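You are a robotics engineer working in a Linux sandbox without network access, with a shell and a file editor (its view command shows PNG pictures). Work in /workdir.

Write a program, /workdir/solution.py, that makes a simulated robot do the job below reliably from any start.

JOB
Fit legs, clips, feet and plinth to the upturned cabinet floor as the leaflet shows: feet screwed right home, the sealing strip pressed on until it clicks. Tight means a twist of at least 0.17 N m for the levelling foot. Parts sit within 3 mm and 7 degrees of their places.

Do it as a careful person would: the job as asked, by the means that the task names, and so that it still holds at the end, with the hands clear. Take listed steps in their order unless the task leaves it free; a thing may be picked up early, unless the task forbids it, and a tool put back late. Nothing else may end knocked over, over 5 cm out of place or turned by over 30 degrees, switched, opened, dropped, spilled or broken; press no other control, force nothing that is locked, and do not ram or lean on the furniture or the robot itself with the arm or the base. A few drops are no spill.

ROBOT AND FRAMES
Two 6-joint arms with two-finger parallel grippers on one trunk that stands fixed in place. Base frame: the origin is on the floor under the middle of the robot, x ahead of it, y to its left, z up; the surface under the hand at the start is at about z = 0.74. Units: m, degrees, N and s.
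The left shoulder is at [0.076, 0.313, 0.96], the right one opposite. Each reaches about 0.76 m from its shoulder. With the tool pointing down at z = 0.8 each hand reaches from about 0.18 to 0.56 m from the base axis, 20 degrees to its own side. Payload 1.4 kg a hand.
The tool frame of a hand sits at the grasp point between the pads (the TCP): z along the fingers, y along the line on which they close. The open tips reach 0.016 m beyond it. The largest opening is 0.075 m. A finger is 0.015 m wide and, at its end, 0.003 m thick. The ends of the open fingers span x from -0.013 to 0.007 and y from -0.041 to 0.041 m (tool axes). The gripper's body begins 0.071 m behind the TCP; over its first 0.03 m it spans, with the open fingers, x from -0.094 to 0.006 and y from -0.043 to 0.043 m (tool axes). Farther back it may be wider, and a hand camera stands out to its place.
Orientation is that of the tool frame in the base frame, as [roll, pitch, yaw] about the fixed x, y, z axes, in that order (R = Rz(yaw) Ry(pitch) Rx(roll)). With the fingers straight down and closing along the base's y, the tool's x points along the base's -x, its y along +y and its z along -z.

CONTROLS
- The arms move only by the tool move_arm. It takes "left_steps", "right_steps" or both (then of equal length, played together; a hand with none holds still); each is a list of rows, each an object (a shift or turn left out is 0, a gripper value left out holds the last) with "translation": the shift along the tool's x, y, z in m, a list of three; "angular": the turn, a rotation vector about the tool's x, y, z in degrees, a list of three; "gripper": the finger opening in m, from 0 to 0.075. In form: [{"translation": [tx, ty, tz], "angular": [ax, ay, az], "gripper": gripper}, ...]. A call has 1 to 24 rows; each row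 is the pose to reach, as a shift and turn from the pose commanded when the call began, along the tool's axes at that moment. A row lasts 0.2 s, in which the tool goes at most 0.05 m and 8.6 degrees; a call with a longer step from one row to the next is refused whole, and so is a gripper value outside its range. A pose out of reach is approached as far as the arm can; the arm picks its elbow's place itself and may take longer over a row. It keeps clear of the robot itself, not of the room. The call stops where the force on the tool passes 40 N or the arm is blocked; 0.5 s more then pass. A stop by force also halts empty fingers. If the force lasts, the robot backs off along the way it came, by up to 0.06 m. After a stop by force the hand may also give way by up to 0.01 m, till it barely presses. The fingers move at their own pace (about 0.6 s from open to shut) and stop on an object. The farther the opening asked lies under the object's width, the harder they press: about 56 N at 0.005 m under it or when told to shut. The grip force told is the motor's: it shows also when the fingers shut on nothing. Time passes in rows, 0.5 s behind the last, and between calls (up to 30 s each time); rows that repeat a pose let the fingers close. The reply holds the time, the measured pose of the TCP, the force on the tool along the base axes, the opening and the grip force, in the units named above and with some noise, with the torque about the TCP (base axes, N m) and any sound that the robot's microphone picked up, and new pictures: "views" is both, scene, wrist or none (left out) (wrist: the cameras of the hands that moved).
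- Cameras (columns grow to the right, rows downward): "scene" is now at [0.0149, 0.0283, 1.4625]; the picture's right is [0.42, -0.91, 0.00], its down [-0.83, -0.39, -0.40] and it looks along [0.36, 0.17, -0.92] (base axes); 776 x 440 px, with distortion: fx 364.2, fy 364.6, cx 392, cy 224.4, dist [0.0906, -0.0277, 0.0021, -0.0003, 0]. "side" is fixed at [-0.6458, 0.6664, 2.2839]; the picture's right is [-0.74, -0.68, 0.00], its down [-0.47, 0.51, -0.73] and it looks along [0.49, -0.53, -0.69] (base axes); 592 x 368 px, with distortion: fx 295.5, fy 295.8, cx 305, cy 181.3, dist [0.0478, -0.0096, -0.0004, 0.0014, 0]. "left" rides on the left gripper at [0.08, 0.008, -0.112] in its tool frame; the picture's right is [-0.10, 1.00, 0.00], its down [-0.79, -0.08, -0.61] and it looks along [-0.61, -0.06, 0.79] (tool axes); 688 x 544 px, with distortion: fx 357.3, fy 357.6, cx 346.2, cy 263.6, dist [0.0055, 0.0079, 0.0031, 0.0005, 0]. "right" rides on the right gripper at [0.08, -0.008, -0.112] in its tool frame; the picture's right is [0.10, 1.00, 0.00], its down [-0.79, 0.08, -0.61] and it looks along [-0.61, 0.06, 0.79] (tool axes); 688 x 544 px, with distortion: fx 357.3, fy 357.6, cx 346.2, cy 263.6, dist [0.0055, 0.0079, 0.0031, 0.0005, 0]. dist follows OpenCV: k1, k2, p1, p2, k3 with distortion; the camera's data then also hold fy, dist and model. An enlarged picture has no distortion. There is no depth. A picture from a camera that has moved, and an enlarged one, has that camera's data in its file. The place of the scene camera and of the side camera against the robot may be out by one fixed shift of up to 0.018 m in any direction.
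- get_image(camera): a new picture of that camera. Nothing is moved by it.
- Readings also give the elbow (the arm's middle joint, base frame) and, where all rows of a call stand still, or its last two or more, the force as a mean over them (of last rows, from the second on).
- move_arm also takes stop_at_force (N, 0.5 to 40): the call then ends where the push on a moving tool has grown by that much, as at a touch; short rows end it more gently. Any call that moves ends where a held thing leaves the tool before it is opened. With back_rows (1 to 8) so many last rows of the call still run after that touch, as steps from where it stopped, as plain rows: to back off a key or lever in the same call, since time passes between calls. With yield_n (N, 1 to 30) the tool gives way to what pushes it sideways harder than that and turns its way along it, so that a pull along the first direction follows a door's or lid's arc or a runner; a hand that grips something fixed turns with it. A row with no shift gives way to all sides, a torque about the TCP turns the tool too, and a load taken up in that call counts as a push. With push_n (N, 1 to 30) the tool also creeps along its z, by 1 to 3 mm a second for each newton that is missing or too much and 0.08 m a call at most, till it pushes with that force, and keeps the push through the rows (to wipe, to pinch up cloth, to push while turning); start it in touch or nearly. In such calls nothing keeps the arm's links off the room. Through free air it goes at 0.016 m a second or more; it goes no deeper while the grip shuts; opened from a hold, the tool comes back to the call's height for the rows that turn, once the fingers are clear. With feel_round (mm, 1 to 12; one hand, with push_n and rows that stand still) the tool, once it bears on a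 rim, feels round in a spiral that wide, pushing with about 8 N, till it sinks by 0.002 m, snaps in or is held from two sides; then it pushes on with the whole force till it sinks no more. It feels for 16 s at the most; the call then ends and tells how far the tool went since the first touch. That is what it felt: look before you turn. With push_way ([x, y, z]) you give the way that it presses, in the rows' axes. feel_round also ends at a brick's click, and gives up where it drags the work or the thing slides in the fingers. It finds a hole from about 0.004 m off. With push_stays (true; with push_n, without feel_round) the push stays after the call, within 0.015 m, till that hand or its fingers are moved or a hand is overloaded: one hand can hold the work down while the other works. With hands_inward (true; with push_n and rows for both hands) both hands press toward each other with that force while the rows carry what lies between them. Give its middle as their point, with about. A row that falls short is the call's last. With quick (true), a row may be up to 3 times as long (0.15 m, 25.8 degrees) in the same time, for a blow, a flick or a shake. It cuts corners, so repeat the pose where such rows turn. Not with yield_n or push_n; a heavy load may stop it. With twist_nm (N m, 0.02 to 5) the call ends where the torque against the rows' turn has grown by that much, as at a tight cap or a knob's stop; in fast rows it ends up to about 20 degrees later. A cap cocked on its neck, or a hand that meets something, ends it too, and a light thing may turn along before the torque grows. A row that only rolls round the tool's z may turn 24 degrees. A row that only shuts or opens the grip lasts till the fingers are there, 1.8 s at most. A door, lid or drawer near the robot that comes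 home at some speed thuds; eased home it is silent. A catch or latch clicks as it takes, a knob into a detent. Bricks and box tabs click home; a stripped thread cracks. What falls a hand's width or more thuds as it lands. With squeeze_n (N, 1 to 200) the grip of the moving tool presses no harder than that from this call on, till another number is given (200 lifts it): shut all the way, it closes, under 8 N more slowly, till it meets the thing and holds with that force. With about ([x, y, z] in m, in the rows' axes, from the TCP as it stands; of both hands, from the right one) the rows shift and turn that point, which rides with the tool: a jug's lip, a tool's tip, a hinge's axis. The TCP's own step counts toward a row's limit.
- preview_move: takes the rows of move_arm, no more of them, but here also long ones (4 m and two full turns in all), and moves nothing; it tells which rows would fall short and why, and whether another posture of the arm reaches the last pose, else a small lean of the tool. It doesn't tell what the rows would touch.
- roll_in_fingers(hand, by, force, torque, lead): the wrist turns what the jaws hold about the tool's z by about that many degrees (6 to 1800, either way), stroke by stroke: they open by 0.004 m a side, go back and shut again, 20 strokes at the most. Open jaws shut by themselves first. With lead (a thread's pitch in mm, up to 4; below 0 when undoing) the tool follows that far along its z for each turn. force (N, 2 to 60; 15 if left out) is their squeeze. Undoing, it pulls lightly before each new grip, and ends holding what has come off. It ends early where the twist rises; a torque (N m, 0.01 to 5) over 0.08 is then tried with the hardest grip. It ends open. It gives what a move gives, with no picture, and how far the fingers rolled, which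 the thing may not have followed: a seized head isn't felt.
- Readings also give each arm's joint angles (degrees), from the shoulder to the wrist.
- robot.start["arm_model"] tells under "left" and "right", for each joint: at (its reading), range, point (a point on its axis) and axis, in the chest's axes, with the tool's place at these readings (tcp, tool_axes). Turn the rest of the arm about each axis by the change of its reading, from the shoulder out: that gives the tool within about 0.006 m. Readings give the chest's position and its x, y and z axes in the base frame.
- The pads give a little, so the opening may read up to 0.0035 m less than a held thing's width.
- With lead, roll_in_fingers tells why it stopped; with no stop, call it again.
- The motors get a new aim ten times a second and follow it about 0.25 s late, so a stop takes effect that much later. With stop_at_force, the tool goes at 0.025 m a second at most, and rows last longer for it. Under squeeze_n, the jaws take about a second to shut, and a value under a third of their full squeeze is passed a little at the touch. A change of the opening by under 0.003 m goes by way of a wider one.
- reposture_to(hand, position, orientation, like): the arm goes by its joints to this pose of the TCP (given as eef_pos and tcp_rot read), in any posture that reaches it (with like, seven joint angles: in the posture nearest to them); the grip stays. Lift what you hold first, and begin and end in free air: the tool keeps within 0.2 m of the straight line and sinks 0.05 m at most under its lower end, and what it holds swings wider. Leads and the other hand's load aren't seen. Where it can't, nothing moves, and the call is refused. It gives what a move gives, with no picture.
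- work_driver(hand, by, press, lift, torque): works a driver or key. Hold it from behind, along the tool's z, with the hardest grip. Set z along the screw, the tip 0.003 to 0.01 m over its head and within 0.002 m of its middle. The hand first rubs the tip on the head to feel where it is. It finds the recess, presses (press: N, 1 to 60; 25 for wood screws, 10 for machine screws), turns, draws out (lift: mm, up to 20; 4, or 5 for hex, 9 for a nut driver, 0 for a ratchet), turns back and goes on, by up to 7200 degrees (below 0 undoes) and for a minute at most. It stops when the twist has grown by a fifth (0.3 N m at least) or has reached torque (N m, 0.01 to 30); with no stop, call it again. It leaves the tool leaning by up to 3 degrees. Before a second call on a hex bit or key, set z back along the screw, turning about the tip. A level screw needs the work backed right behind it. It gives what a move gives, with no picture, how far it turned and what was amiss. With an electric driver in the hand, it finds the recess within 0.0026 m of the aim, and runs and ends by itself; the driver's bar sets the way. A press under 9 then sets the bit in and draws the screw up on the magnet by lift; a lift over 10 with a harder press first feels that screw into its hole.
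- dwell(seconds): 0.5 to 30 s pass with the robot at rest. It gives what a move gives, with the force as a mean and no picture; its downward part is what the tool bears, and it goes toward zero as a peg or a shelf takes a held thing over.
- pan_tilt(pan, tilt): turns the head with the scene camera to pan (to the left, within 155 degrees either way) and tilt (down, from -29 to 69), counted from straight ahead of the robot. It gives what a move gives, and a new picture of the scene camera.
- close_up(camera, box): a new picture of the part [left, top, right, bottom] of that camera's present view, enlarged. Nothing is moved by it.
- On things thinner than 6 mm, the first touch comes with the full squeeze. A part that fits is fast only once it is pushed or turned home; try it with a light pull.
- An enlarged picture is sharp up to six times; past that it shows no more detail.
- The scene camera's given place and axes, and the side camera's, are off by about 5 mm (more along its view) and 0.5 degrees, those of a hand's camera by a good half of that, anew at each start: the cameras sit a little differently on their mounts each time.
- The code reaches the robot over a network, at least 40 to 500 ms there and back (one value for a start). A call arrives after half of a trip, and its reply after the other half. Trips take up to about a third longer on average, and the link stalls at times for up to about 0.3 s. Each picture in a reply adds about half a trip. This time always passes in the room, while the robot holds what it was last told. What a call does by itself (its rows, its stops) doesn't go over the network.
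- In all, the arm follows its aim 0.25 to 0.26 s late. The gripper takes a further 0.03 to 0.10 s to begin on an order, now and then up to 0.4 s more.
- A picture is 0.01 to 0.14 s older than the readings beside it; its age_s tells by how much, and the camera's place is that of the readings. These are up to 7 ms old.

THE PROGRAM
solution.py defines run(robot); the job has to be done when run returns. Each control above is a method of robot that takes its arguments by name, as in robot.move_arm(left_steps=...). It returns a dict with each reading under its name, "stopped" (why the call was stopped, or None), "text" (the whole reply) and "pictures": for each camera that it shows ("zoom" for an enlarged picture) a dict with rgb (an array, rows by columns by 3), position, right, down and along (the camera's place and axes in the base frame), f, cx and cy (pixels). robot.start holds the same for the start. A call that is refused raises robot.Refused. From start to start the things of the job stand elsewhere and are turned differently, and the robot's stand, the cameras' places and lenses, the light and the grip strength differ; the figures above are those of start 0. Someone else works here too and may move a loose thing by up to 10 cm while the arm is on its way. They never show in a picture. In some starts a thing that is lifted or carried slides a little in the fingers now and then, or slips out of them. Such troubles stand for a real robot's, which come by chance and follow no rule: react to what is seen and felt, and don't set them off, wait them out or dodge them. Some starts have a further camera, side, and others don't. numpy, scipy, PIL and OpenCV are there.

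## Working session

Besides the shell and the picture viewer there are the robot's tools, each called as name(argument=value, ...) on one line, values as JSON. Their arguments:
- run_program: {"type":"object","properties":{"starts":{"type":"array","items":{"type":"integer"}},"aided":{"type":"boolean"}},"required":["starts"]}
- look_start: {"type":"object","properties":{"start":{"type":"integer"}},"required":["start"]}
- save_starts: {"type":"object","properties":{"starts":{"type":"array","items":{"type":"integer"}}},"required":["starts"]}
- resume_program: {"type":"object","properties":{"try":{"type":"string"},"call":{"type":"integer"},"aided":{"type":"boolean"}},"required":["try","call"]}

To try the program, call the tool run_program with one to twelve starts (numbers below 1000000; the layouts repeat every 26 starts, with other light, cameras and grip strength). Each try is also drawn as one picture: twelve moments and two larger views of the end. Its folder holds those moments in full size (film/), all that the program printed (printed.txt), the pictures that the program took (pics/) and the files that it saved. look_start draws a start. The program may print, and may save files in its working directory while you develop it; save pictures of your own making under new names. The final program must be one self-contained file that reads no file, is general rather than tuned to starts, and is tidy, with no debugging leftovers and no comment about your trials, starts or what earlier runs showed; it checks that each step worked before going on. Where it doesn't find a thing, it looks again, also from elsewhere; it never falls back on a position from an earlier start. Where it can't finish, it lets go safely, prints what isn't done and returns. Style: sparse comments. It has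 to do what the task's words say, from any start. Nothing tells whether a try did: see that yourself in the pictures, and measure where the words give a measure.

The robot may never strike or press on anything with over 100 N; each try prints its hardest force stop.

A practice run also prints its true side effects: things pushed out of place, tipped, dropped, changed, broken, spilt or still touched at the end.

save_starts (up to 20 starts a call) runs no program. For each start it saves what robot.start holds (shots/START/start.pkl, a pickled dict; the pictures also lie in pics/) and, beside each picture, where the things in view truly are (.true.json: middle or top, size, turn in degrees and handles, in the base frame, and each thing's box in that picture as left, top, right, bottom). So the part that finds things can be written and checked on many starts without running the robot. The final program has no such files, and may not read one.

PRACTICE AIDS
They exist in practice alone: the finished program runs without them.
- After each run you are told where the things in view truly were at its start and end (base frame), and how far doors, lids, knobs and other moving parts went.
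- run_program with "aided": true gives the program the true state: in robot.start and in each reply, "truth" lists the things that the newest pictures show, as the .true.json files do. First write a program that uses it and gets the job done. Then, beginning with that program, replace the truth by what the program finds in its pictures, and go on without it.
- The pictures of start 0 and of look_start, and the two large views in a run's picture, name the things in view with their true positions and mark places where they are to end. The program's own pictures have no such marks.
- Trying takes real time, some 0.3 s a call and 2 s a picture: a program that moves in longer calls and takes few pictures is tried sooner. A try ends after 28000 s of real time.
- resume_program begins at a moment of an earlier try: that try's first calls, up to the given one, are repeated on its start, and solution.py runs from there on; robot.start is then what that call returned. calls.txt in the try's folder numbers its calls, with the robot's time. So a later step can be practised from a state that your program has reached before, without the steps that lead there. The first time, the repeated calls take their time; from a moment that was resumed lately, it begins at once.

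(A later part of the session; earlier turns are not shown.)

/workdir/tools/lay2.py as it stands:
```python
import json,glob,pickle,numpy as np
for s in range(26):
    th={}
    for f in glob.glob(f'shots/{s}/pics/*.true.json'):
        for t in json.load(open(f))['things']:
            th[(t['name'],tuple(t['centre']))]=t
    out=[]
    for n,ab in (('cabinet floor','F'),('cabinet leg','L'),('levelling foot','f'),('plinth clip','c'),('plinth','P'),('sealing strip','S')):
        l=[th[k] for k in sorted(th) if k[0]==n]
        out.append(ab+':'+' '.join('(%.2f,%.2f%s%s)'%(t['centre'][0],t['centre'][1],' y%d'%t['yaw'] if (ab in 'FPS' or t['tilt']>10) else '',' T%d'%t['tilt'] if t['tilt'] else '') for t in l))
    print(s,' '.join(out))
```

```bash
cd /workdir && cat exp/dev.py exp/e6.py exp/e7.py exp/lib.py tools/dj.py
```

```text
# ======== dev harness (not part of the final program)
import pickle, time, os, sys, traceback
np.set_printoptions(precision=2, suppress=True, linewidth=170)
class Logged:
    def __init__(s, robot):
        s._r = robot; s.Refused = robot.Refused; s.start = robot.start; s.n = 0; s.last = robot.start
        s.f = open('log.pkl', 'wb'); s._save('start', {}, robot.start)
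    def _save(s, name, kw, r):
        e = dict(r) if isinstance(r, dict) else {'refused': str(r)}
        e['pictures'] = {c: {**{k: v for k, v in p.items() if k != 'rgb'}, 'jpg': cv2.imencode('.png', p['rgb'][..., ::-1], [cv2.IMWRITE_PNG_COMPRESSION, 1])[1]} for c, p in e.get('pictures', {}).items()}
        e['call'], e['kw'] = name, kw
        pickle.dump(e, s.f); s.f.flush()
    def __getattr__(s, name):
        fn = getattr(s._r, name)
        def call(**kw):
            s.n += 1
            try: r = fn(**kw)
            except s.Refused as err:
                s._save(name, kw, err); raise
            s._save(name, kw, r); s.last = r
            return r
        return call
def truth_pose(t, shape):
    R = rz(t['yaw']); return pose(R, np.array(t['centre']) - R @ shape.middle)
def down(p, yaw=0, tilt=0):
    return pose(rz(yaw) @ ry(180 - tilt), p)
def draw(view, traced, scale=1, gamma=0.7):
    im = (255 * (view.rgb / 255.) ** gamma).astype(np.uint8)
    im = cv2.resize(im, None, fx=scale, fy=scale, interpolation=cv2.INTER_CUBIC)
    for e in traced:
        if e.view is not view: continue
        ok = (e.trust > 0.15) & (abs(e.misses()) < 1.3)
        for p, o, s in zip(e.pixels(), ok, e.strong):
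            q = ((p + 0.5) * scale - 0.5) * 16
            cv2.circle(im, (int(q[0]), int(q[1])), 18, ((0, 255, 0) if s else (0, 200, 255)) if o else ((255, 0, 0) if s else (255, 0, 255)), -1, cv2.LINE_AA, 4)
    return im
def tw(A, B):
    t = twist(A, B); return np.r_[np.degrees(t[:3]), t[3:] * 1e3]
TABLE_SHAPE = block_shape(TABLE, ((0, 1200), (-600, 900), (-30, 0)))
NAMES = {'cabinet leg': LEG, 'plinth clip': CLIP, 'levelling foot': FOOT, 'plinth': PLINTH, 'sealing strip': STRIP}
PARK = {'left': down([0.12, 0.58, 1.0], 75), 'right': down([0.27, -0.34, 1.0], -10)}
class Bench:
    def __init__(s, robot):
        s.robot = robot; s.arms = {h: Arm(robot, h) for h in SIDE}; s.grasps = all_grasps(); s.n = 0
        s.table = Frame(at(z=740), None, TABLE_SHAPE); s.parts = []; s.boards = []; s.fitted = []
        for t in robot.start['truth']:
            if t['name'] == 'cabinet floor': s.floor = Frame(truth_pose(t, FLOOR), None, FLOOR); s.floor.expect(spreads((.01, .01, .05), (.1, .1, .01)))
            elif t['name'] == 'parts board':
                sh = board_shape(1 if t['centre'][1] > 0.2 else -1); s.boards.append(Frame(truth_pose(t, sh), None, sh)); s.boards[-1].expect(spreads((.05, .05, .5), (1, 1, .1)))
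            elif t['name'] in NAMES:
                sh = NAMES[t['name']]; p = Frame(truth_pose(t, sh), None, sh); p.t = t; p.expect(spreads((2, 2, 3), (2, 2, 0.3))); s.parts.append(p)
        x0, y0 = s.floor.pose[:2, 3] / MM
        s.fixed = [Frame(np.eye(4), None, block_shape(UNKNOWN, ((x0 + 180, x0 + 380), (y0 - 220, y0 + 240), (740, 800)), ((x0 + 220, x0 + 380), (y0 - 220, y0 + 240), (740, 1010)), ((-200, 135), (-400, 400), (740, 895))))]
    def things(s): return [s.floor] + s.boards + s.parts + s.fixed
    def terrain(s, *without): return Terrain([b for b in s.things() if b not in without])
    def look(s, arm, parts=(), tag=''):
        pic = arm.reply.get('pictures', {}).get(arm.hand)
        if pic is None: arm.send([arm.sent], views='wrist'); pic = arm.reply['pictures'][arm.hand]
        arm.reply = {**arm.reply, 'pictures': {}}
        arm.expect_camera(); v = View(pic, arm.camera)
        bodies = [s.table] + s.things() + arm.bodies; anchors = [s.floor] + s.boards
        for b in anchors: b.doubt((.001, .001, .03), (.1, .1, .001)); b.expect()
        cam = arm.camera; S = cam.spread; S2 = 3 * S + spreads(0.5, 2)
        search(v, trace([v], anchors, bodies), cam, S2)
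        tr = fit([v], anchors, bodies, [cam] + anchors, (5, 3, 2), 400)
        print(' look', tag, 'sup %.2f %d' % support(tr), 'cam', tw(cam.prior, cam.local), 'floor', tw(s.floor.prior, s.floor.local)[2:5])
        if support(tr)[0] > 0.6: arm.learn()
        else: arm.place_hand()
        for p in parts:
            p.expect(); search(v, trace([v], [p], bodies), p, p.spread * 2 + spreads(1, 2)); t2 = fit([v], [p], bodies, [p], (5, 3, 2)); tr += t2
            print('   part sup %.2f %d' % support(t2), tw(p.prior, p.local), 'sd', np.sqrt(np.diag(p.spread)) * [57, 57, 57, 1e3, 1e3, 1e3]); p.doubt(.3, .3)
        s.n += 1; cv2.imwrite('d%03d_%s.jpg' % (s.n, tag), draw(v, tr)[..., ::-1])
    def travel(s, arm, T, grip=None, **kw):
        path, depth = find_path(arm, arm.solve(T), s.terrain(arm.load), arm.load, arm.width if grip is None else grip)
        if depth > 0: print('path cuts', depth)
        arm.trim[:] = 0; aims = arm.aims(path)
        st = arm.send(aims + aims[-1:] * 2, grip, **kw)
        if st: print('STOP', st)
    def park(s, arm): s.travel(arm, PARK[arm.hand])
    def settle(s, arm, T, point, tol=0.0006):
        for k in range(4):
            miss = apply(T, point) - apply(arm.pose, point); print('   settle', miss * 1e3)
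            if np.linalg.norm(miss[:2]) < tol and abs(miss[2]) < 0.0012: break
            arm.correct(T, point); arm.follow([T])
    def choose(s, part, goals, hands=SIDE, extra=None):
        G = s.grasps[part.shape]; ter = s.terrain(part); best = (np.inf,)
        for h in hands:
            arm = s.arms[h]; c = pose_costs(arm, part.pose @ G.poses, G.widths, ter) + G.costs
            for k, goal in enumerate(goals):
                d = c + pose_costs(arm, goal @ G.poses, G.widths, ter); i = d.argmin(); best = min(best, (d[i], h, i, k))
        return best
    def pick(s, arm, part, i):
        G = s.grasps[part.shape]; w = G.widths[i]
        T = part.pose @ G.poses[i]; s.travel(arm, shifted(T, 0.05 * UP), OPEN, views='wrist'); s.look(arm, [part], 'pre')
        T = part.pose @ G.poses[i]
        arm.line(shifted(T, 0.02 * UP), grip=w + PLAY_ROOM); arm.correct(T=shifted(T, 0.02 * UP), point=np.zeros(3)); arm.line(T, 0.007)
        print('  at', tw(T, arm.pose), arm.force); arm.grip(0.0); print('  width %.1f force %.1f' % (arm.width * 1e3, arm.grip_force), arm.force)
        part.parent, part.local = arm.tool, inv(G.poses[i]); part.spread = spreads((1.5, 4, 1.5), (2.5, 1, 2.5), part.local); arm.load = part
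        st = arm.line(shifted(T, 0.045 * UP), 0.008); print('  lifted', arm.width, arm.force, st)
    def hover(s, arm, goal, up, point):
        part = arm.load
        s.travel(arm, shifted(goal, (up + 0.015) * UP) @ inv(part.local), views='wrist'); s.look(arm, [part], 'held')
        print('  held rel', tw(goal, part.pose))
        T = shifted(goal, (up + 0.003) * UP) @ inv(part.local); arm.line(T, 0.005); s.settle(arm, T, apply(part.local, point)); s.look(arm, [part], 'near')
        T = shifted(goal, up * UP) @ inv(part.local); arm.correct(shifted(T, 0.003 * UP), apply(part.local, point), 0.0); arm.line(T, 0.005); s.settle(arm, T, apply(part.local, point))
    def show(s, arm, goal, tag):
        t = arm.reply['text']; snd = [l for l in t.split('\n') if not l.startswith(('t:', 'left', 'right', 'chest', 'head'))]
        print('  ', tag, tw(goal, arm.load.pose), 'F', arm.force, 'M', arm.moment, 'w %.1f' % (arm.width * 1e3), snd)
    def lower(s, arm, goal, zs):
        for z in zs:
            st = arm.line(shifted(goal, z * MM * UP) @ inv(arm.load.local), 0.003); s.show(arm, goal, z)
            if st or arm.force[2] > 24: break
    def release(s, arm, w=None):
        part = arm.load; part.put(part.pose); arm.load = None
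        arm.trim[:] = 0; T = arm.pose; arm.follow([T]); arm.grip(min(OPEN, arm.width + 0.016)); arm.line(shifted(T, 0.06 * UP), views='wrist')
        if arm.adrift: arm.anchor()
        part.spread = spreads(2, 2); s.look(arm, [part], 'after')
    def truth(s, shape):
        th = s.robot.get_image(camera='scene')['truth']
        print('  truth', [(t['name'], (apply(inv(s.floor.pose), t['centre']) * 1e3).round(0), t['yaw'], t['tilt']) for t in th if (NAMES.get(t['name']) is shape or t['name'] == 'cabinet floor') and abs(apply(inv(s.floor.pose), t['centre'])[0]) < 0.14])
    def save(s, name):
        import io
        f = open(name + '.pkl', 'wb'); P = pickle.Pickler(f); known = {id(v): k for k, v in KNOWN(s.robot).items()}
        P.persistent_id = lambda o: known.get(id(o)) or (('class', o.__name__) if isinstance(o, type) and o.__name__ in ('Frame', 'Arm', 'Shape') else None)
        P.dump({k: v for k, v in s.__dict__.items() if k != 'grasps'}); f.close(); print('SAVED', name, 'call', s.robot.n)
def KNOWN(robot): return dict(robot=robot, LEG=LEG, CLIP=CLIP, FOOT=FOOT, PLINTH=PLINTH, STRIP=STRIP, FLOOR=FLOOR, HAND=HAND)
def restore(robot, path):
    U = pickle.Unpickler(open(path, 'rb')); U.persistent_load = lambda k: globals()[k[1]] if isinstance(k, tuple) else KNOWN(robot)[k]
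    b = Bench.__new__(Bench); b.__dict__.update(U.load()); b.grasps = all_grasps(); return b
def start(robot):
    b = Bench(robot)
    for a in b.arms.values(): a.anchor()
    b.park(b.arms['left']); c = b.floor.pose[:3, 3]
    for h in ('right', 'left'):
        a = b.arms[h]; sg = -SIDE[h]
        for d, yaw, tilt in (([-0.12, 0.2 * sg, 0.24], -30 * sg, 30), ([-0.1, 0.1 * sg, 0.17], 10 * sg, 5), ([-0.05, 0.17 * sg, 0.15], -80 * sg, 10)):
            T = down(c + d, yaw, tilt)
            if a.roughly(T)[1] < 5: print('skip'); continue
            b.travel(a, T, views='wrist'); b.look(a, [], 'cal')
        if h == 'right': b.park(a)
    return b
def fetch(b, shape, goals):
    opts = [(b.choose(p, goals), p) for p in b.parts if p.shape is shape and p not in b.fitted and p.t['tilt'] < 6]
    (c, h, i, k), p = min(opts, key=lambda o: o[0][0]); arm = b.arms[h]
    print('FETCH', p.t['name'], c, h, 'grasp', b.grasps[shape].poses[i][:3, 2:].T)
    for o in b.arms.values():
        if o is not arm and gap(o.pose, PARK[o.hand])[0] > 0.05: b.park(o)
    b.pick(arm, p, i); b.fitted.append(p)
    return arm, p, goals[k]
def turned(T, centre, deg, dz=0):
    return pose(rz(deg), centre + dz * UP) @ pose(None, -centre) @ T
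def run(robot):
    robot = Logged(robot); b = start(robot)
    for x, y in SOCKETS[:2]:
        arm, p, goal = fetch(b, LEG, [b.floor.pose @ at(x, y, LEG_SEAT) @ pose(rz(90 * k)) for k in range(4)])
        b.hover(arm, goal, 0.020, np.zeros(3)); b.lower(arm, goal, (12, 1, -3, -7))
        b.release(arm); print('  final', tw(goal, p.pose)); p.put(goal); b.truth(LEG)
    for x, y in SOCKETS[:2]:
        arm, p, goal = fetch(b, CLIP, [b.floor.pose @ at(x, y, LEG_SEAT + CLIP_SEAT)])
        b.hover(arm, goal, 0.077, np.zeros(3)); b.lower(arm, goal, (66, 40, 28, 22, 16, 10, 4, 1, -1, -3, -5, -7))
        b.release(arm); print('  final', tw(goal, p.pose)); p.put(goal); b.truth(CLIP)
    b.save('clips')
    for x, y in SOCKETS[:1]:
        arm, p, goal = fetch(b, FOOT, [b.floor.pose @ at(x, y, LEG_SEAT + FOOT_SEAT) @ pose(rz(15 * k)) for k in range(24)])
        b.hover(arm, goal, 0.016, np.zeros(3)); b.save('foot')
        for z in range(14, -6, -1):
            b.lower(arm, goal, [z])
            if arm.force[2] > 6: break
        c = goal[:3, 3]; T0 = shifted(goal, z * MM * UP) @ inv(p.local); print('tilt', angle(T0[:3, 2], -UP), np.degrees(arm.g))
        a = 0
        for stroke in range(14):
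            while arm.roughly(turned(T0, c, a - 20))[1] > 5 and a > -100:
                a -= 20; st = arm.line(turned(T0, c, a), 0.02); b.show(arm, turned(goal, c, a), 'a %d' % a)
                if st or abs(arm.moment[2]) > 0.6: break
                T0 = shifted(T0, np.clip(arm.force[2] - 6, -4, 4) / 4000 * UP)
            if st or abs(arm.moment[2]) > 0.6: break
            arm.grip(0.064); arm.send([arm.sent], views='wrist'); b.truth(FOOT)
            while arm.roughly(turned(T0, c, a + 20))[1] > 5 and a < 80: a += 20
            arm.follow([turned(T0, c, k, 0.002) for k in np.linspace(heading((arm.pose @ inv(T0))[:3, 0]), a, 30)]); arm.grip(0.0); arm.line(turned(T0, c, a))
        b.release(arm); b.truth(FOOT)
import os,sys
os.environ['OMP_NUM_THREADS']=os.environ['OPENBLAS_NUM_THREADS']='1'
for f in ['src/geo.py','src/shape.py','src/vision.py','src/parts.py','src/arm.py','src/plan.py','src/find.py','src/job.py','exp/dev.py']:
    if os.path.exists('/workdir/'+f): exec(compile(open('/workdir/'+f).read(),'/workdir/'+f,'exec'))
import pickle,time,glob,json
def load(run,pics=True):
    f=open(f'/workdir/runs/{run}/log.pkl','rb'); L=[]
    while True:
        try: e=pickle.load(f)
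        except (EOFError,pickle.UnpicklingError): break
        L+=e if isinstance(e,list) else [e]
    if pics:
        for e in L: unpack(e)
    return L
def unpack(e):
    for p in e['pictures'].values():
        if 'jpg' in p and 'rgb' not in p: p['rgb']=cv2.imdecode(p['jpg'],1)[...,::-1].copy()
    return e
def tile(ims,cols,name='a',w=None):
    if w: ims=[cv2.resize(i,(w,int(i.shape[0]*w/i.shape[1])),interpolation=cv2.INTER_AREA) for i in ims]
    h=max(i.shape[0] for i in ims); w=max(i.shape[1] for i in ims)
    S=np.zeros((h*((len(ims)+cols-1)//cols),w*cols,3),np.uint8)
    for k,i in enumerate(ims): S[(k//cols)*h:(k//cols)*h+i.shape[0],(k%cols)*w:(k%cols)*w+i.shape[1]]=i
    cv2.imwrite('/workdir/out/'+name+'.png',S[...,::-1])
import sys,glob,cv2,numpy as np
run=sys.argv[1]; fs=[f for k in sys.argv[2].split(',') for f in sorted(glob.glob(f'/workdir/runs/{run}/d{int(k):03d}*'))]
w=int(sys.argv[3]) if len(sys.argv)>3 else 560; cols=int(sys.argv[4]) if len(sys.argv)>4 else 3
ims=[]
for f in fs:
    i=cv2.imread(f); i=cv2.resize(i,(w,int(i.shape[0]*w/i.shape[1])),interpolation=cv2.INTER_AREA); cv2.putText(i,f.split('/')[-1][1:-4],(4,16),0,.55,(0,255,255),2); ims.append(i)
h=max(i.shape[0] for i in ims); S=np.zeros((h*((len(ims)+cols-1)//cols),w*min(cols,len(ims)),3),np.uint8)
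for k,i in enumerate(ims): S[(k//cols)*h:(k//cols)*h+i.shape[0],(k%cols)*w:(k%cols)*w+w]=i
cv2.imwrite('/workdir/out/a.png',S)
```

```bash
cd /workdir && grep -n "FETCH\|SAVED" runs/011_start6/printed.txt; awk '/FETCH levelling/{f=1} f' runs/011_start6/printed.txt | cut -c1-190 | head -120; ls start0/pics; ls runs; python3 tools/lay2.py | cut -c1-260
```

```text
7:FETCH cabinet leg 1.6070214250970971 left grasp [[ 0.25 -0.07 -0.97]
34:FETCH cabinet leg 1.6920440432670034 right grasp [[-0.35  0.35 -0.87]
60:FETCH plinth clip 7.616762906329908 left grasp [[ 0.5  -0.   -0.87]
91:FETCH plinth clip 8.942763911545276 left grasp [[ 0.    0.64 -0.77]
125:SAVED clips call 109
126:FETCH levelling foot 1.8417453036654376 left grasp [[-0.22  0.13 -0.97]
143:SAVED foot call 122
FETCH levelling foot 1.8417453036654376 left grasp [[-0.22  0.13 -0.97]
 [ 0.   -0.    0.03]]
 look pre sup 0.86 110 cam [ 0.14  0.11 -0.01  0.45 -0.27  0.04] floor [-0.01  0.03 -0.01]
   part sup 0.70 64 [ 0.35  0.73  0.04 -1.46  0.31  0.16] sd [0.8  0.73 2.98 0.36 0.36 0.27]
  at [-0.14  0.15  0.2   0.92  0.58 -0.12] [-0.4  0.   1.1]
  width 48.8 force 58.1 [-0.9  0.7  4.1]
  lifted 0.0488 [-0.3  0.9 -1.3] None
 look held sup 0.97 234 cam [ 0.03 -0.06 -0.08  0.01 -0.51 -0.2 ] floor [-0.    0.01  0.15]
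   part sup 0.64 45 [-0.54 -0.72 -0.    0.26 -0.15  1.77] sd [0.44 0.44 1.49 0.39 0.29 0.46]
  held rel [-0.18 -0.96  0.08  3.29  0.49 34.18]
   settle [ 1.8   0.98 -0.36]
   settle [1.83 0.37 0.94]
   settle [-0.73 -0.63  0.28]
   settle [-0.73 -0.42  0.28]
 look near sup 0.97 224 cam [-0.05  0.06  0.07  0.16  0.13 -0.15] floor [-0.02  0.05  0.07]
   part sup 0.65 57 [-0.06 -0.07  0.    0.07 -0.1  -0.09] sd [0.36 0.36 1.52 0.3  0.24 0.43]
   settle [-0.19  0.28 -0.17]
SAVED foot call 122
   14 [ 0.17  0.13  0.22 -0.34  0.89 14.12] F [-1.1 -0.3 -0.1] M [ 0.02 -0.01  0.01] w 48.8 []
   13 [ 0.17  0.13  0.22 -0.42  0.94 14.02] F [ 0.7 -0.8 -0.3] M [0.03 0.02 0.02] w 48.8 []
   12 [ 0.18  0.14  0.22 -0.18  0.78 13.5 ] F [-0.5  0.3  0.4] M [ 0.01  0.02 -0.03] w 48.8 []
   11 [ 0.13  0.06  0.22 -0.53  1.1  12.3 ] F [-0.1  0.5  0.4] M [ 0.05  0.03 -0.03] w 48.8 []
   10 [ 0.18  0.14  0.22 -0.84  1.05 11.01] F [-0.1  0.5  0.6] M [0.02 0.   0.01] w 48.8 []
   9 [0.12 0.04 0.32 0.1  0.39 9.43] F [0.7 1.  0.7] M [0.02 0.02 0.  ] w 48.8 []
   8 [ 0.12  0.04  0.32 -0.4   0.34  8.54] F [-0.3  1.2 -0.1] M [-0.01  0.    0.  ] w 48.8 []
   7 [ 0.12  0.05  0.42 -0.17 -0.61  7.15] F [-0.3  0.4  0.7] M [-0.01  0.01  0.01] w 48.8 []
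   6 [ 0.12  0.04  0.42 -0.12 -0.53  6.85] F [-0.1 -0.2  7.2] M [0.13 0.14 0.01] w 48.8 []
tilt 15.987773904240457 [  7.45   8.11 119.97  36.89   0.06   7.68]
   a -20 [ 0.1   0.05  0.44 -0.54 -0.45  6.89] F [-0.9  0.   1.7] M [0.06 0.06 0.06] w 48.8 []
   a -40 [-0.06  0.2   0.52 -0.82  0.5   6.78] F [-1.  -0.6  2. ] M [-0.02  0.    0.06] w 48.8 []
   a -60 [-0.12  0.35  0.72 -0.15 -0.26  6.37] F [-0.9 -0.1  5.9] M [0.06 0.06 0.04] w 48.8 []
   a -80 [-0.12  0.22  0.59 -0.88 -0.26  6.09] F [-0.1 -1.5  5.1] M [0.03 0.07 0.04] w 48.8 []
   a -100 [-0.08  0.22  0.39 -0.39 -0.12  5.77] F [-1.   0.   6.2] M [0.03 0.09 0.05] w 48.8 []
  truth [('cabinet floor', array([-0.,  1., 19.]), -89.0, 0), ('levelling foot', array([-104.,  -79.,  124.]), 112.0, 0)]
   a 60 [ 0.22 -0.16  0.21  0.17 -0.18  6.44] F [ 0.4 -0.4  8.3] M [-0.12  0.19  0.05] w 48.8 []
   a 40 [ 0.11 -0.06  0.25  0.03 -0.31  6.51] F [0.3 0.8 6.1] M [-0.09  0.12  0.07] w 48.8 []
   a 20 [ 0.26 -0.01  0.41  0.36 -0.57  6.51] F [-0.4 -0.1  2.2] M [-0.06  0.06  0.05] w 48.8 []
   a 0 [ 0.12  0.16  0.57  0.69 -0.13  5.85] F [-1.6  0.6  7.7] M [-0.08  0.18  0.03] w 48.8 []
   a -20 [-0.02  0.23  0.51  0.42  0.44  5.78] F [-0.8  0.   2.7] M [-0.1   0.05  0.06] w 48.8 []
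   a -40 [-0.02  0.06  0.82 -0.19  0.1   5.28] F [-1.6 -0.1  6.4] M [-0.1   0.13  0.06] w 48.8 []
   a -60 [ 0.11 -0.02  0.73 -0.45 -0.43  5.15] F [-0.6 -0.7  5.9] M [-0.07  0.13  0.04] w 48.8 []
   a -80 [-0.27  0.19  0.52  0.34 -0.31  5.28] F [-0.7 -0.3  2.6] M [-0.03  0.07  0.04] w 48.8 []
   a -100 [-0.04  0.09  0.67 -0.65  0.24  4.86] F [0.2 0.  4.8] M [-0.01  0.1   0.09] w 48.8 []
  truth [('cabinet floor', array([-0.,  1., 19.]), -89.0, 0), ('levelling foot', array([-104.,  -79.,  122.]), -67.0, 0)]
   a 60 [ 0.43  0.05  0.28 -0.5  -0.1   4.38] F [ 0.6 -1.3  4.3] M [-0.06  0.12  0.04] w 48.8 []
   a 40 [ 0.24  0.18  0.55 -0.03 -0.05  3.94] F [0.6 0.2 7.7] M [-0.11  0.19  0.04] w 48.8 []
   a 20 [ 0.07  0.05  0.57 -0.47  0.14  3.7 ] F [0.9 0.3 6.4] M [-0.08  0.14  0.05] w 48.8 []
   a 0 [ 0.22  0.33  0.57 -0.47 -0.15  3.88] F [0.6 0.2 4.8] M [-0.04  0.15  0.05] w 48.8 []
   a -20 [ 0.2   0.22  0.46 -0.47  0.18  3.33] F [-1.5 -0.4  4.7] M [-0.02  0.14  0.05] w 48.8 []
   a -40 [ 0.11  0.1   0.69 -0.79 -0.05  3.11] F [-0.6  0.4  8.7] M [-0.03  0.19  0.05] w 48.8 []
   a -60 [-0.04  0.3   0.4  -0.68  0.14  2.99] F [-1.1 -1.   1.5] M [0.   0.05 0.06] w 48.8 []
   a -80 [ 0.05  0.35  0.44 -0.37 -0.33  2.82] F [-1.5 -1.9  4.4] M [0.04 0.06 0.09] w 48.8 []
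   a -100 [-0.19  0.41  0.62 -0.27  0.05  2.61] F [-0.7 -0.8  5.3] M [0.09 0.09 0.02] w 48.8 []
  truth [('cabinet floor', array([-0.,  1., 19.]), -89.0, 0), ('levelling foot', array([-104.,  -79.,  121.]), 114.0, 0)]
   a 60 [ 0.37 -0.04  0.38  0.84  0.65  1.8 ] F [-0.4 -0.8  3.3] M [-0.05  0.    0.03] w 48.8 []
   a 40 [ 0.1  -0.01  0.65  0.16  0.48  1.55] F [ 0.5 -0.2  2.6] M [-0.07  0.06  0.06] w 48.8 []
   a 20 [ 0.35 -0.05  0.28 -0.11  0.5   1.14] F [0.5 0.6 9.2] M [-0.14  0.16  0.07] w 48.8 []
   a 0 [0.14 0.2  0.47 0.09 1.34 1.27] F [-1.3 -0.7  3.5] M [-0.11  0.08  0.04] w 48.8 []
   a -20 [ 0.27 -0.06  0.71 -0.61  0.56  1.14] F [-1.8 -0.3  6. ] M [-0.09  0.09  0.08] w 48.8 []
   a -40 [ 0.14 -0.04  0.77 -0.59  0.29  0.92] F [-1.6 -0.3  6. ] M [-0.09  0.12  0.05] w 48.8 []
   a -60 [ 0.05  0.25  0.57 -0.55  0.59  0.7 ] F [-0.9 -0.8  3.5] M [-0.06  0.08  0.05] w 48.8 []
   a -80 [ 0.3   0.2   0.67 -0.34  0.05  0.32] F [-1.7 -1.   4.5] M [0.03 0.12 0.03] w 48.8 []
   a -100 [ 0.06  0.26  0.55 -0.7   0.56  0.3 ] F [-0.4  0.6  4.8] M [0.05 0.09 0.05] w 48.8 []
  truth [('cabinet floor', array([-0.,  1., 19.]), -89.0, 0), ('levelling foot', array([-104.,  -79.,  119.]), -65.0, 0)]
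   a 60 [ 0.2  -0.08  0.29  0.65  0.82 -0.21] F [0.6 0.4 7.4] M [-0.13  0.06  0.05] w 48.8 []
   a 40 [0.29 0.05 0.41 0.53 0.9  0.26] F [ 0.  -1.1  1.8] M [-0.06  0.06  0.07] w 48.8 []
   a 20 [ 0.1  -0.08  0.54  0.15  0.74 -0.37] F [0.1 0.4 8.1] M [-0.13  0.14  0.04] w 48.8 []
   a 0 [ 0.05  0.26  0.49 -0.19  0.88 -0.23] F [0.6 0.3 6.4] M [-0.09  0.09  0.1 ] w 48.8 []
   a -20 [ 0.02  0.09  0.58 -0.45  0.92 -0.48] F [-1.6 -0.7  4.9] M [-0.05  0.1   0.05] w 48.8 []
   a -40 [ 0.02  0.16  0.52 -0.56  0.26 -0.67] F [-1.5  0.1  6.5] M [-0.12  0.11  0.09] w 48.8 []
   a -60 [ 0.29  0.11  0.6  -0.7  -0.01 -0.89] F [-0.9  0.3  4.7] M [-0.04  0.06  0.07] w 48.8 []
   a -80 [ 0.25  0.11  0.49 -1.36  0.19 -1.28] F [-0.6 -1.1  5.5] M [0.   0.09 0.02] w 48.8 []
   a -100 [ 0.26  0.25  0.51 -0.26  0.37 -1.  ] F [-0.7  0.2  3. ] M [-0.02  0.07  0.04] w 48.8 []
  truth [('cabinet floor', array([-0.,  1., 19.]), -89.0, 0), ('levelling foot', array([-104.,  -79.,  118.]), 115.0, 0)]
   a 60 [ 0.37 -0.04  0.36  0.53  0.68 -1.58] F [-0.4 -0.6  6.7] M [-0.12  0.05  0.03] w 48.6 []
   a 40 [ 0.11 -0.    0.35 -0.17  0.48 -1.73] F [ 0.6 -0.5  5.2] M [-0.1   0.05  0.08] w 48.6 []
   a 20 [ 0.34 -0.06  0.48  0.08  0.13 -1.92] F [-0.4  0.5  4.9] M [-0.1   0.15  0.07] w 48.6 []
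   a 0 [ 0.28  0.06  0.51  0.16  0.38 -1.78] F [ 0.5 -0.3  3.5] M [-0.08  0.13  0.06] w 48.6 []
   a -20 [ 0.18  0.    0.43 -0.32  0.05 -2.15] F [-1.6 -0.8  5.7] M [-0.1   0.08  0.07] w 48.6 []
   a -40 [ 0.25  0.14  0.76 -0.37  0.38 -2.34] F [-0.9  0.1 10. ] M [-0.15  0.15  0.03] w 48.6 []
   a -60 [ 0.08  0.12  0.45 -1.    0.89 -2.4 ] F [-2.2  0.2  2.8] M [-0.05  0.07  0.08] w 48.6 []
   a -80 [ 0.25  0.11  0.69 -0.2  -0.31 -2.77] F [-1.  -0.9  5.7] M [0.04 0.1  0.04] w 48.6 []
   a -100 [ 0.4   0.06  0.55 -0.5   0.16 -2.75] F [-1.3 -0.7  2.2] M [0.01 0.06 0.06] w 48.6 []
  truth [('cabinet floor', array([-0.,  1., 19.]), -89.0, 0), ('levelling foot', array([-104.,  -79.,  116.]), -64.0, 0)]
   a 60 [ 0.13 -0.03  0.32  0.12  0.91 -3.3 ] F [-0.1 -0.8  4.9] M [-0.11  0.07  0.06] w 48.6 []
   a 40 [ 0.3   0.06  0.22 -0.55  0.64 -3.12] F [1.4 0.6 5.7] M [-0.08  0.15  0.05] w 48.6 []
   a 20 [ 0.28  0.2   0.44  0.19  0.78 -3.43] F [1.  0.9 4.9] M [-0.11  0.11  0.1 ] w 48.6 []
   a 0 [ 0.43  0.27  1.81 -0.12  0.9  -3.75] F [0.2 1.3 6.6] M [-0.07  0.16  0.34] w 48.6 []
   a -20 [ 0.49 -0.02  3.37 -1.21  0.95 -4.  ] F [-1.2 -1.4  4. ] M [0.1  0.07 0.55] w 47.7 []
   a -40 [ 0.75  0.24  6.75 -1.76  0.27 -4.06] F [ 0.6 -1.7  3.9] M [ 0.05 -0.01  1.23] w 47.5 []
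 look after sup 0.18 245 cam [ 0.08  0.15 -0.    0.15 -0.1  -0.79] floor [0.   0.   0.03]
   part sup 0.97 62 [-0.51  0.03  0.    1.33 -0.92  1.48] sd [0.73 0.63 1.99 0.36 0.33 0.47]
  truth [('cabinet floor', array([ 11., -22.,  19.]), -100.0, 0), ('levelling foot', array([-107.,  -80.,  116.]), -162.0, 0)]
000_left.json
000_left.png
000_right.json
000_right.png
000_scene.json
000_scene.png
000_side.json
000_side.png
003_start0
004_start0
004_start15
004_start5
005_start5
005_start7
006_start0
006_start15
006_start7
007_start0
007_start24
007_start7
008_start24
008_start7
009_start7
010_start22
010_start6
011_start6
011_start7
0 F:(0.35,0.27 y-88) L:(0.28,0.04 T4) (0.41,0.44 y108 T101) (0.47,0.01) (0.53,0.56) f:(0.20,0.00) (0.32,0.72) (0.35,-0.20) (0.36,0.60) c:(0.20,0.08 y91 T26) (0.21,0.58) P:(0.32,0.66 y-179) S:(0.31,-0.14 y1)
1 F:(0.49,0.16 y-90) L:(0.41,-0.01 y110 T100) (0.57,0.46 y-47 T94) (0.59,-0.07) (0.73,0.41 y-7 T94) f:(0.29,0.23) (0.29,-0.10 y-94 T70) (0.29,0.47 y68 T70) (0.50,-0.33) c:(0.39,0.35) (0.41,-0.14) P:(0.46,0.63 y75 T4) S:(0.50,-0.26 y0)
2 F:(0.40,0.26 y-90) L:(0.33,0.07) (0.33,0.61) (0.43,0.44 y-89 T100) (0.44,-0.02 y-95 T94) f:(0.26,0.62) (0.28,-0.08) (0.46,0.60) (0.46,-0.19 y-81 T24) c:(0.21,0.08 y-26 T17) (0.22,0.56) P:(0.41,0.79 y163 T90) S:(0.38,-0.14 y0)
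3 F:(0.41,0.18 y-93) L:(0.36,-0.15) (0.44,0.39) (0.56,0.02 y-20 T94) (0.56,0.34 y-149 T88) f:(0.38,0.53) (0.47,-0.15) (0.53,0.50) (0.58,-0.18) c:(0.24,0.42) (0.34,-0.04) P:(0.36,0.66 y-154 T6) S:(0.38,-0.28 y157)
4 F:(0.42,0.15 y-90) L:(0.34,-0.12) (0.39,0.31 y144 T81) (0.49,-0.11) (0.49,0.45 y-159 T94) f:(0.33,-0.18) (0.33,0.39) (0.46,-0.18) (0.58,0.43) c:(0.21,0.45 y-57 T25) (0.26,-0.07) P:(0.35,0.64 y-89 T4) S:(0.32,-0.27 y-12)
5 F:(0.44,0.20 y-91) L:(0.45,-0.01) (0.47,0.37 y-84 T94) (0.54,-0.01) (0.62,0.50) f:(0.24,0.53 y-137 T70) (0.48,-0.11) (0.54,0.48) (0.58,-0.11) c:(0.35,-0.03) (0.36,0.48) P:(0.41,0.74 y-10 T90) S:(0.43,-0.22 y174)
6 F:(0.45,0.24 y-89) L:(0.40,0.45) (0.44,-0.01) (0.50,-0.03 T4) (0.60,0.48) f:(0.38,0.02) (0.40,0.54) (0.41,-0.07) (0.52,0.58) c:(0.29,-0.09) (0.30,0.52) P:(0.47,0.75 y173 T90) S:(0.41,-0.21 y-175)
7 F:(0.35,0.15 y-88) L:(0.28,0.35) (0.31,-0.06) (0.43,0.43 y12 T94) (0.45,-0.13) f:(0.32,0.46) (0.39,-0.31 y75 T24) (0.52,-0.12) (0.56,0.42 y133 T180) c:(0.21,0.36) (0.28,-0.20) P:(0.33,0.55 y180) S:(0.34,-0.26 y2)
8 F:(0.46,0.15 y-93) L:(0.51,-0.07) (0.57,0.44 y-171 T94) (0.60,0.49) (0.68,-0.11) f:(0.42,0.49) (0.44,0.38) (0.51,-0.16) (0.64,-0.25) c:(0.34,0.38) (0.39,-0.15) P:(0.48,0.56 y-177) S:(0.41,-0.27 y23)
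9 F:(0.41,0.21 y88) L:(0.39,0.41) (0.41,0.05 y-168 T80) (0.48,0.53) (0.49,-0.06 y56 T94) f:(0.39,0.68) (0.39,0.51) (0.42,-0.25) (0.63,-0.12) c:(0.31,0.43) (0.36,-0.04) P:(0.42,0.60 y180) S:(0.44,-0.19 y2)
10 F:(0.46,0.15 y-92) L:(0.47,-0.01 y78 T103) (0.48,0.37 T4) (0.59,-0.05) (0.62,0.48) f:(0.25,0.30) (0.38,-0.17) (0.56,-0.17) (0.58,0.38) c:(0.28,-0.07) (0.34,0.48) P:(0.50,0.58 y77) S:(0.46,-0.28 y-18 T12)
11 F:(0.55,0.21 y-90) L:(0.46,-0.04) (0.46,0.40) (0.58,-0.07) (0.64,0.45) f:(0.32,0.02 y-41 T23) (0.40,0.53) (0.58,-0.24) c:(0.34,0.44 y-2 T21) (0.39,-0.12) P:(0.51,0.61 y-177) S:(0.52,-0.19 y7)
12 F:(0.47,0.10 y-90) L:(0.37,-0.11) (0.44,-0.16 T5) (0.45,0.34) (0.59,0.30) f:(0.35,-0.23) (0.39,0.56) (0.46,-0.34) (0.46,0.45) c:(0.22,-0.22 y146 T21) (0.32,0.42) P:(0.42,0.50 y180) S:(0.41,-0.29 y4)
13 F:(0.45,0.17 y-92) L:(0.47,-0.07 y78 T76) (0.49,0.45 y92 T100) (0.61,-0.08) (0.64,0.42) f:(0.31,-0.25) (0.36,-0.03) (0.41,0.50) (0.49,0.49) c:(0.34,-0.12) (0.36,0.43) P:(0.52,0.60 y175) S:(0.51,-0.25 y19)
14 F:(0.50,0.12 y-92) L:(0.41,0.39) (0.45,-0.15) (0.58,0.41) (0.64,-0.08) f:(0.48,-0.36) (0.49,0.42) (0.68,-0.15) c:(0.31,0.29 y-156 T18) (0.33,-0.20) P:(0.47,0.51 y-179) S:(0.47,-0.28 y0)
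15 F:(0.44,0.10 y-174) L:(0.40,-0.14) (0.46,0.25 y76 T71) (0.58,0.31) (0.67,-0.13 y89 T94) f:(0.48,0.32) (0.51,-0.20) (0.61,0.47 y100 T70) (0.62,-0.19 y136 T70) c:(0.31,0.39) (0.37,-0.20) P:(0.41,0.61 y5 T90) S:(0.41,-0.39 y-5 T180)
16 F:(0.43,0.21 y-91) L:(0.40,0.43) (0.46,0.06 y-29 T83) (0.58,-0.04) (0.58,0.52) f:(0.23,-0.17) (0.23,0.57) (0.30,-0.10) (0.57,0.58 y-95 T70) c:(0.28,0.01) (0.30,0.48) P:(0.38,0.71 y20) S:(0.44,-0.23 y157 T11)
17 F:(0.40,0.25 y-89) L:(0.37,-0.01 T5) (0.44,0.41 y-15 T80) (0.46,0.05) (0.49,0.53) f:(0.37,0.75) (0.42,0.55) (0.57,-0.02) (0.58,-0.10) c:(0.21,0.03 y-84 T23) (0.30,0.57) P:(0.38,0.65 y180) S:(0.37,-0.16 y154)
18 F:(0.50,0.23 y-92) L:(0.44,0.47) (0.46,-0.13 y62 T94) (0.52,-0.06 y-96 T94) (0.59,0.49) f:(0.49,0.56) (0.50,-0.16) (0.62,0.56) (0.67,-0.06) c:(0.31,0.44 y102 T20) (0.40,-0.04) P:(0.38,0.70 y-85 T4) S:(0.53,-0.27 y-172 T180)
19 F:(0.51,0.17 y-88) L:(0.43,0.49) (0.56,0.00 y3 T81) (0.63,-0.03) (0.67,0.45) f:(0.28,0.33) (0.35,-0.14) (0.54,-0.13) (0.56,0.51) c:(0.36,0.51) (0.40,-0.06) P:(0.50,0.64 y0) S:(0.48,-0.21 y-175)
20 F:(0.40,0.21 y-90) L:(0.33,0.02) (0.45,0.42 y3 T21) (0.48,0.42) (0.52,-0.01) f:(0.20,0.29) (0.24,-0.01) (0.33,-0.08) (0.51,0.50) c:(0.25,0.49) (0.26,-0.10) P:(0.38,0.57 y2) S:(0.37,-0.23 y36 T7)
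21 F:(0.50,0.16 y-87) L:(0.56,-0.06 y140 T71) (0.56,0.46) (0.68,-0.10) (0.68,0.41) f:(0.41,0.49) (0.41,0.61) (0.47,-0.33) (0.52,-0.17) c:(0.38,0.39) (0.44,-0.09) P:(0.45,0.56 y-175) S:(0.52,-0.26 y-180)
22 F:(0.47,0.19 y171) L:(0.46,0.53) (0.49,-0.07) (0.59,-0.07) (0.62,0.43) f:(0.29,-0.01 y49 T22) (0.49,0.66) (0.52,0.42) (0.68,-0.10) c:(0.31,0.40) (0.38,-0.11) P:(0.46,0.59 y179) S:(0.40,-0.25 y-149)
23 F:(0.36,0.16 y-89) L:(0.30,0.42 T5) (0.34,0.01 y1 T82) (0.44,-0.07) (0.56,0.50 y55 T94) f:(0.27,-0.04) (0.30,-0.15) (0.38,0.63 y90 T24) (0.39,0.47) c:(0.20,0.42) (0.20,-0.05) P:(0.34,0.58 y171) S:(0.35,-0.26 y-14)
24 F:(0.34,0.26 y-90) L:(0.25,0.47 y-64 T94) (0.28,0.00) (0.39,0.07) (0.40,0.42 y87 T78) f:(0.29,-0.21) (0.33,0.74) (0.48,0.02) (0.52,0.59) c:(0.18,0.02) (0.20,0.58) P:(0.33,0.65 y180) S:(0.26,-0.12 y-176)
25 F:(0.51,0.26 y-92) L:(0.39,0.01) (0.40,0.43 y-77 T100) (0.58,0.04) (0.66,0.41 y-163 T92) f:(0.36,0.61) (0.52,-0.21) (0.62,-0.10) (0.63,0.55) c:(0.27,0.04) (0.34,0.49) P:(0.49,0.77 y1 T90) S:(0.41,-0.11 y176)
```

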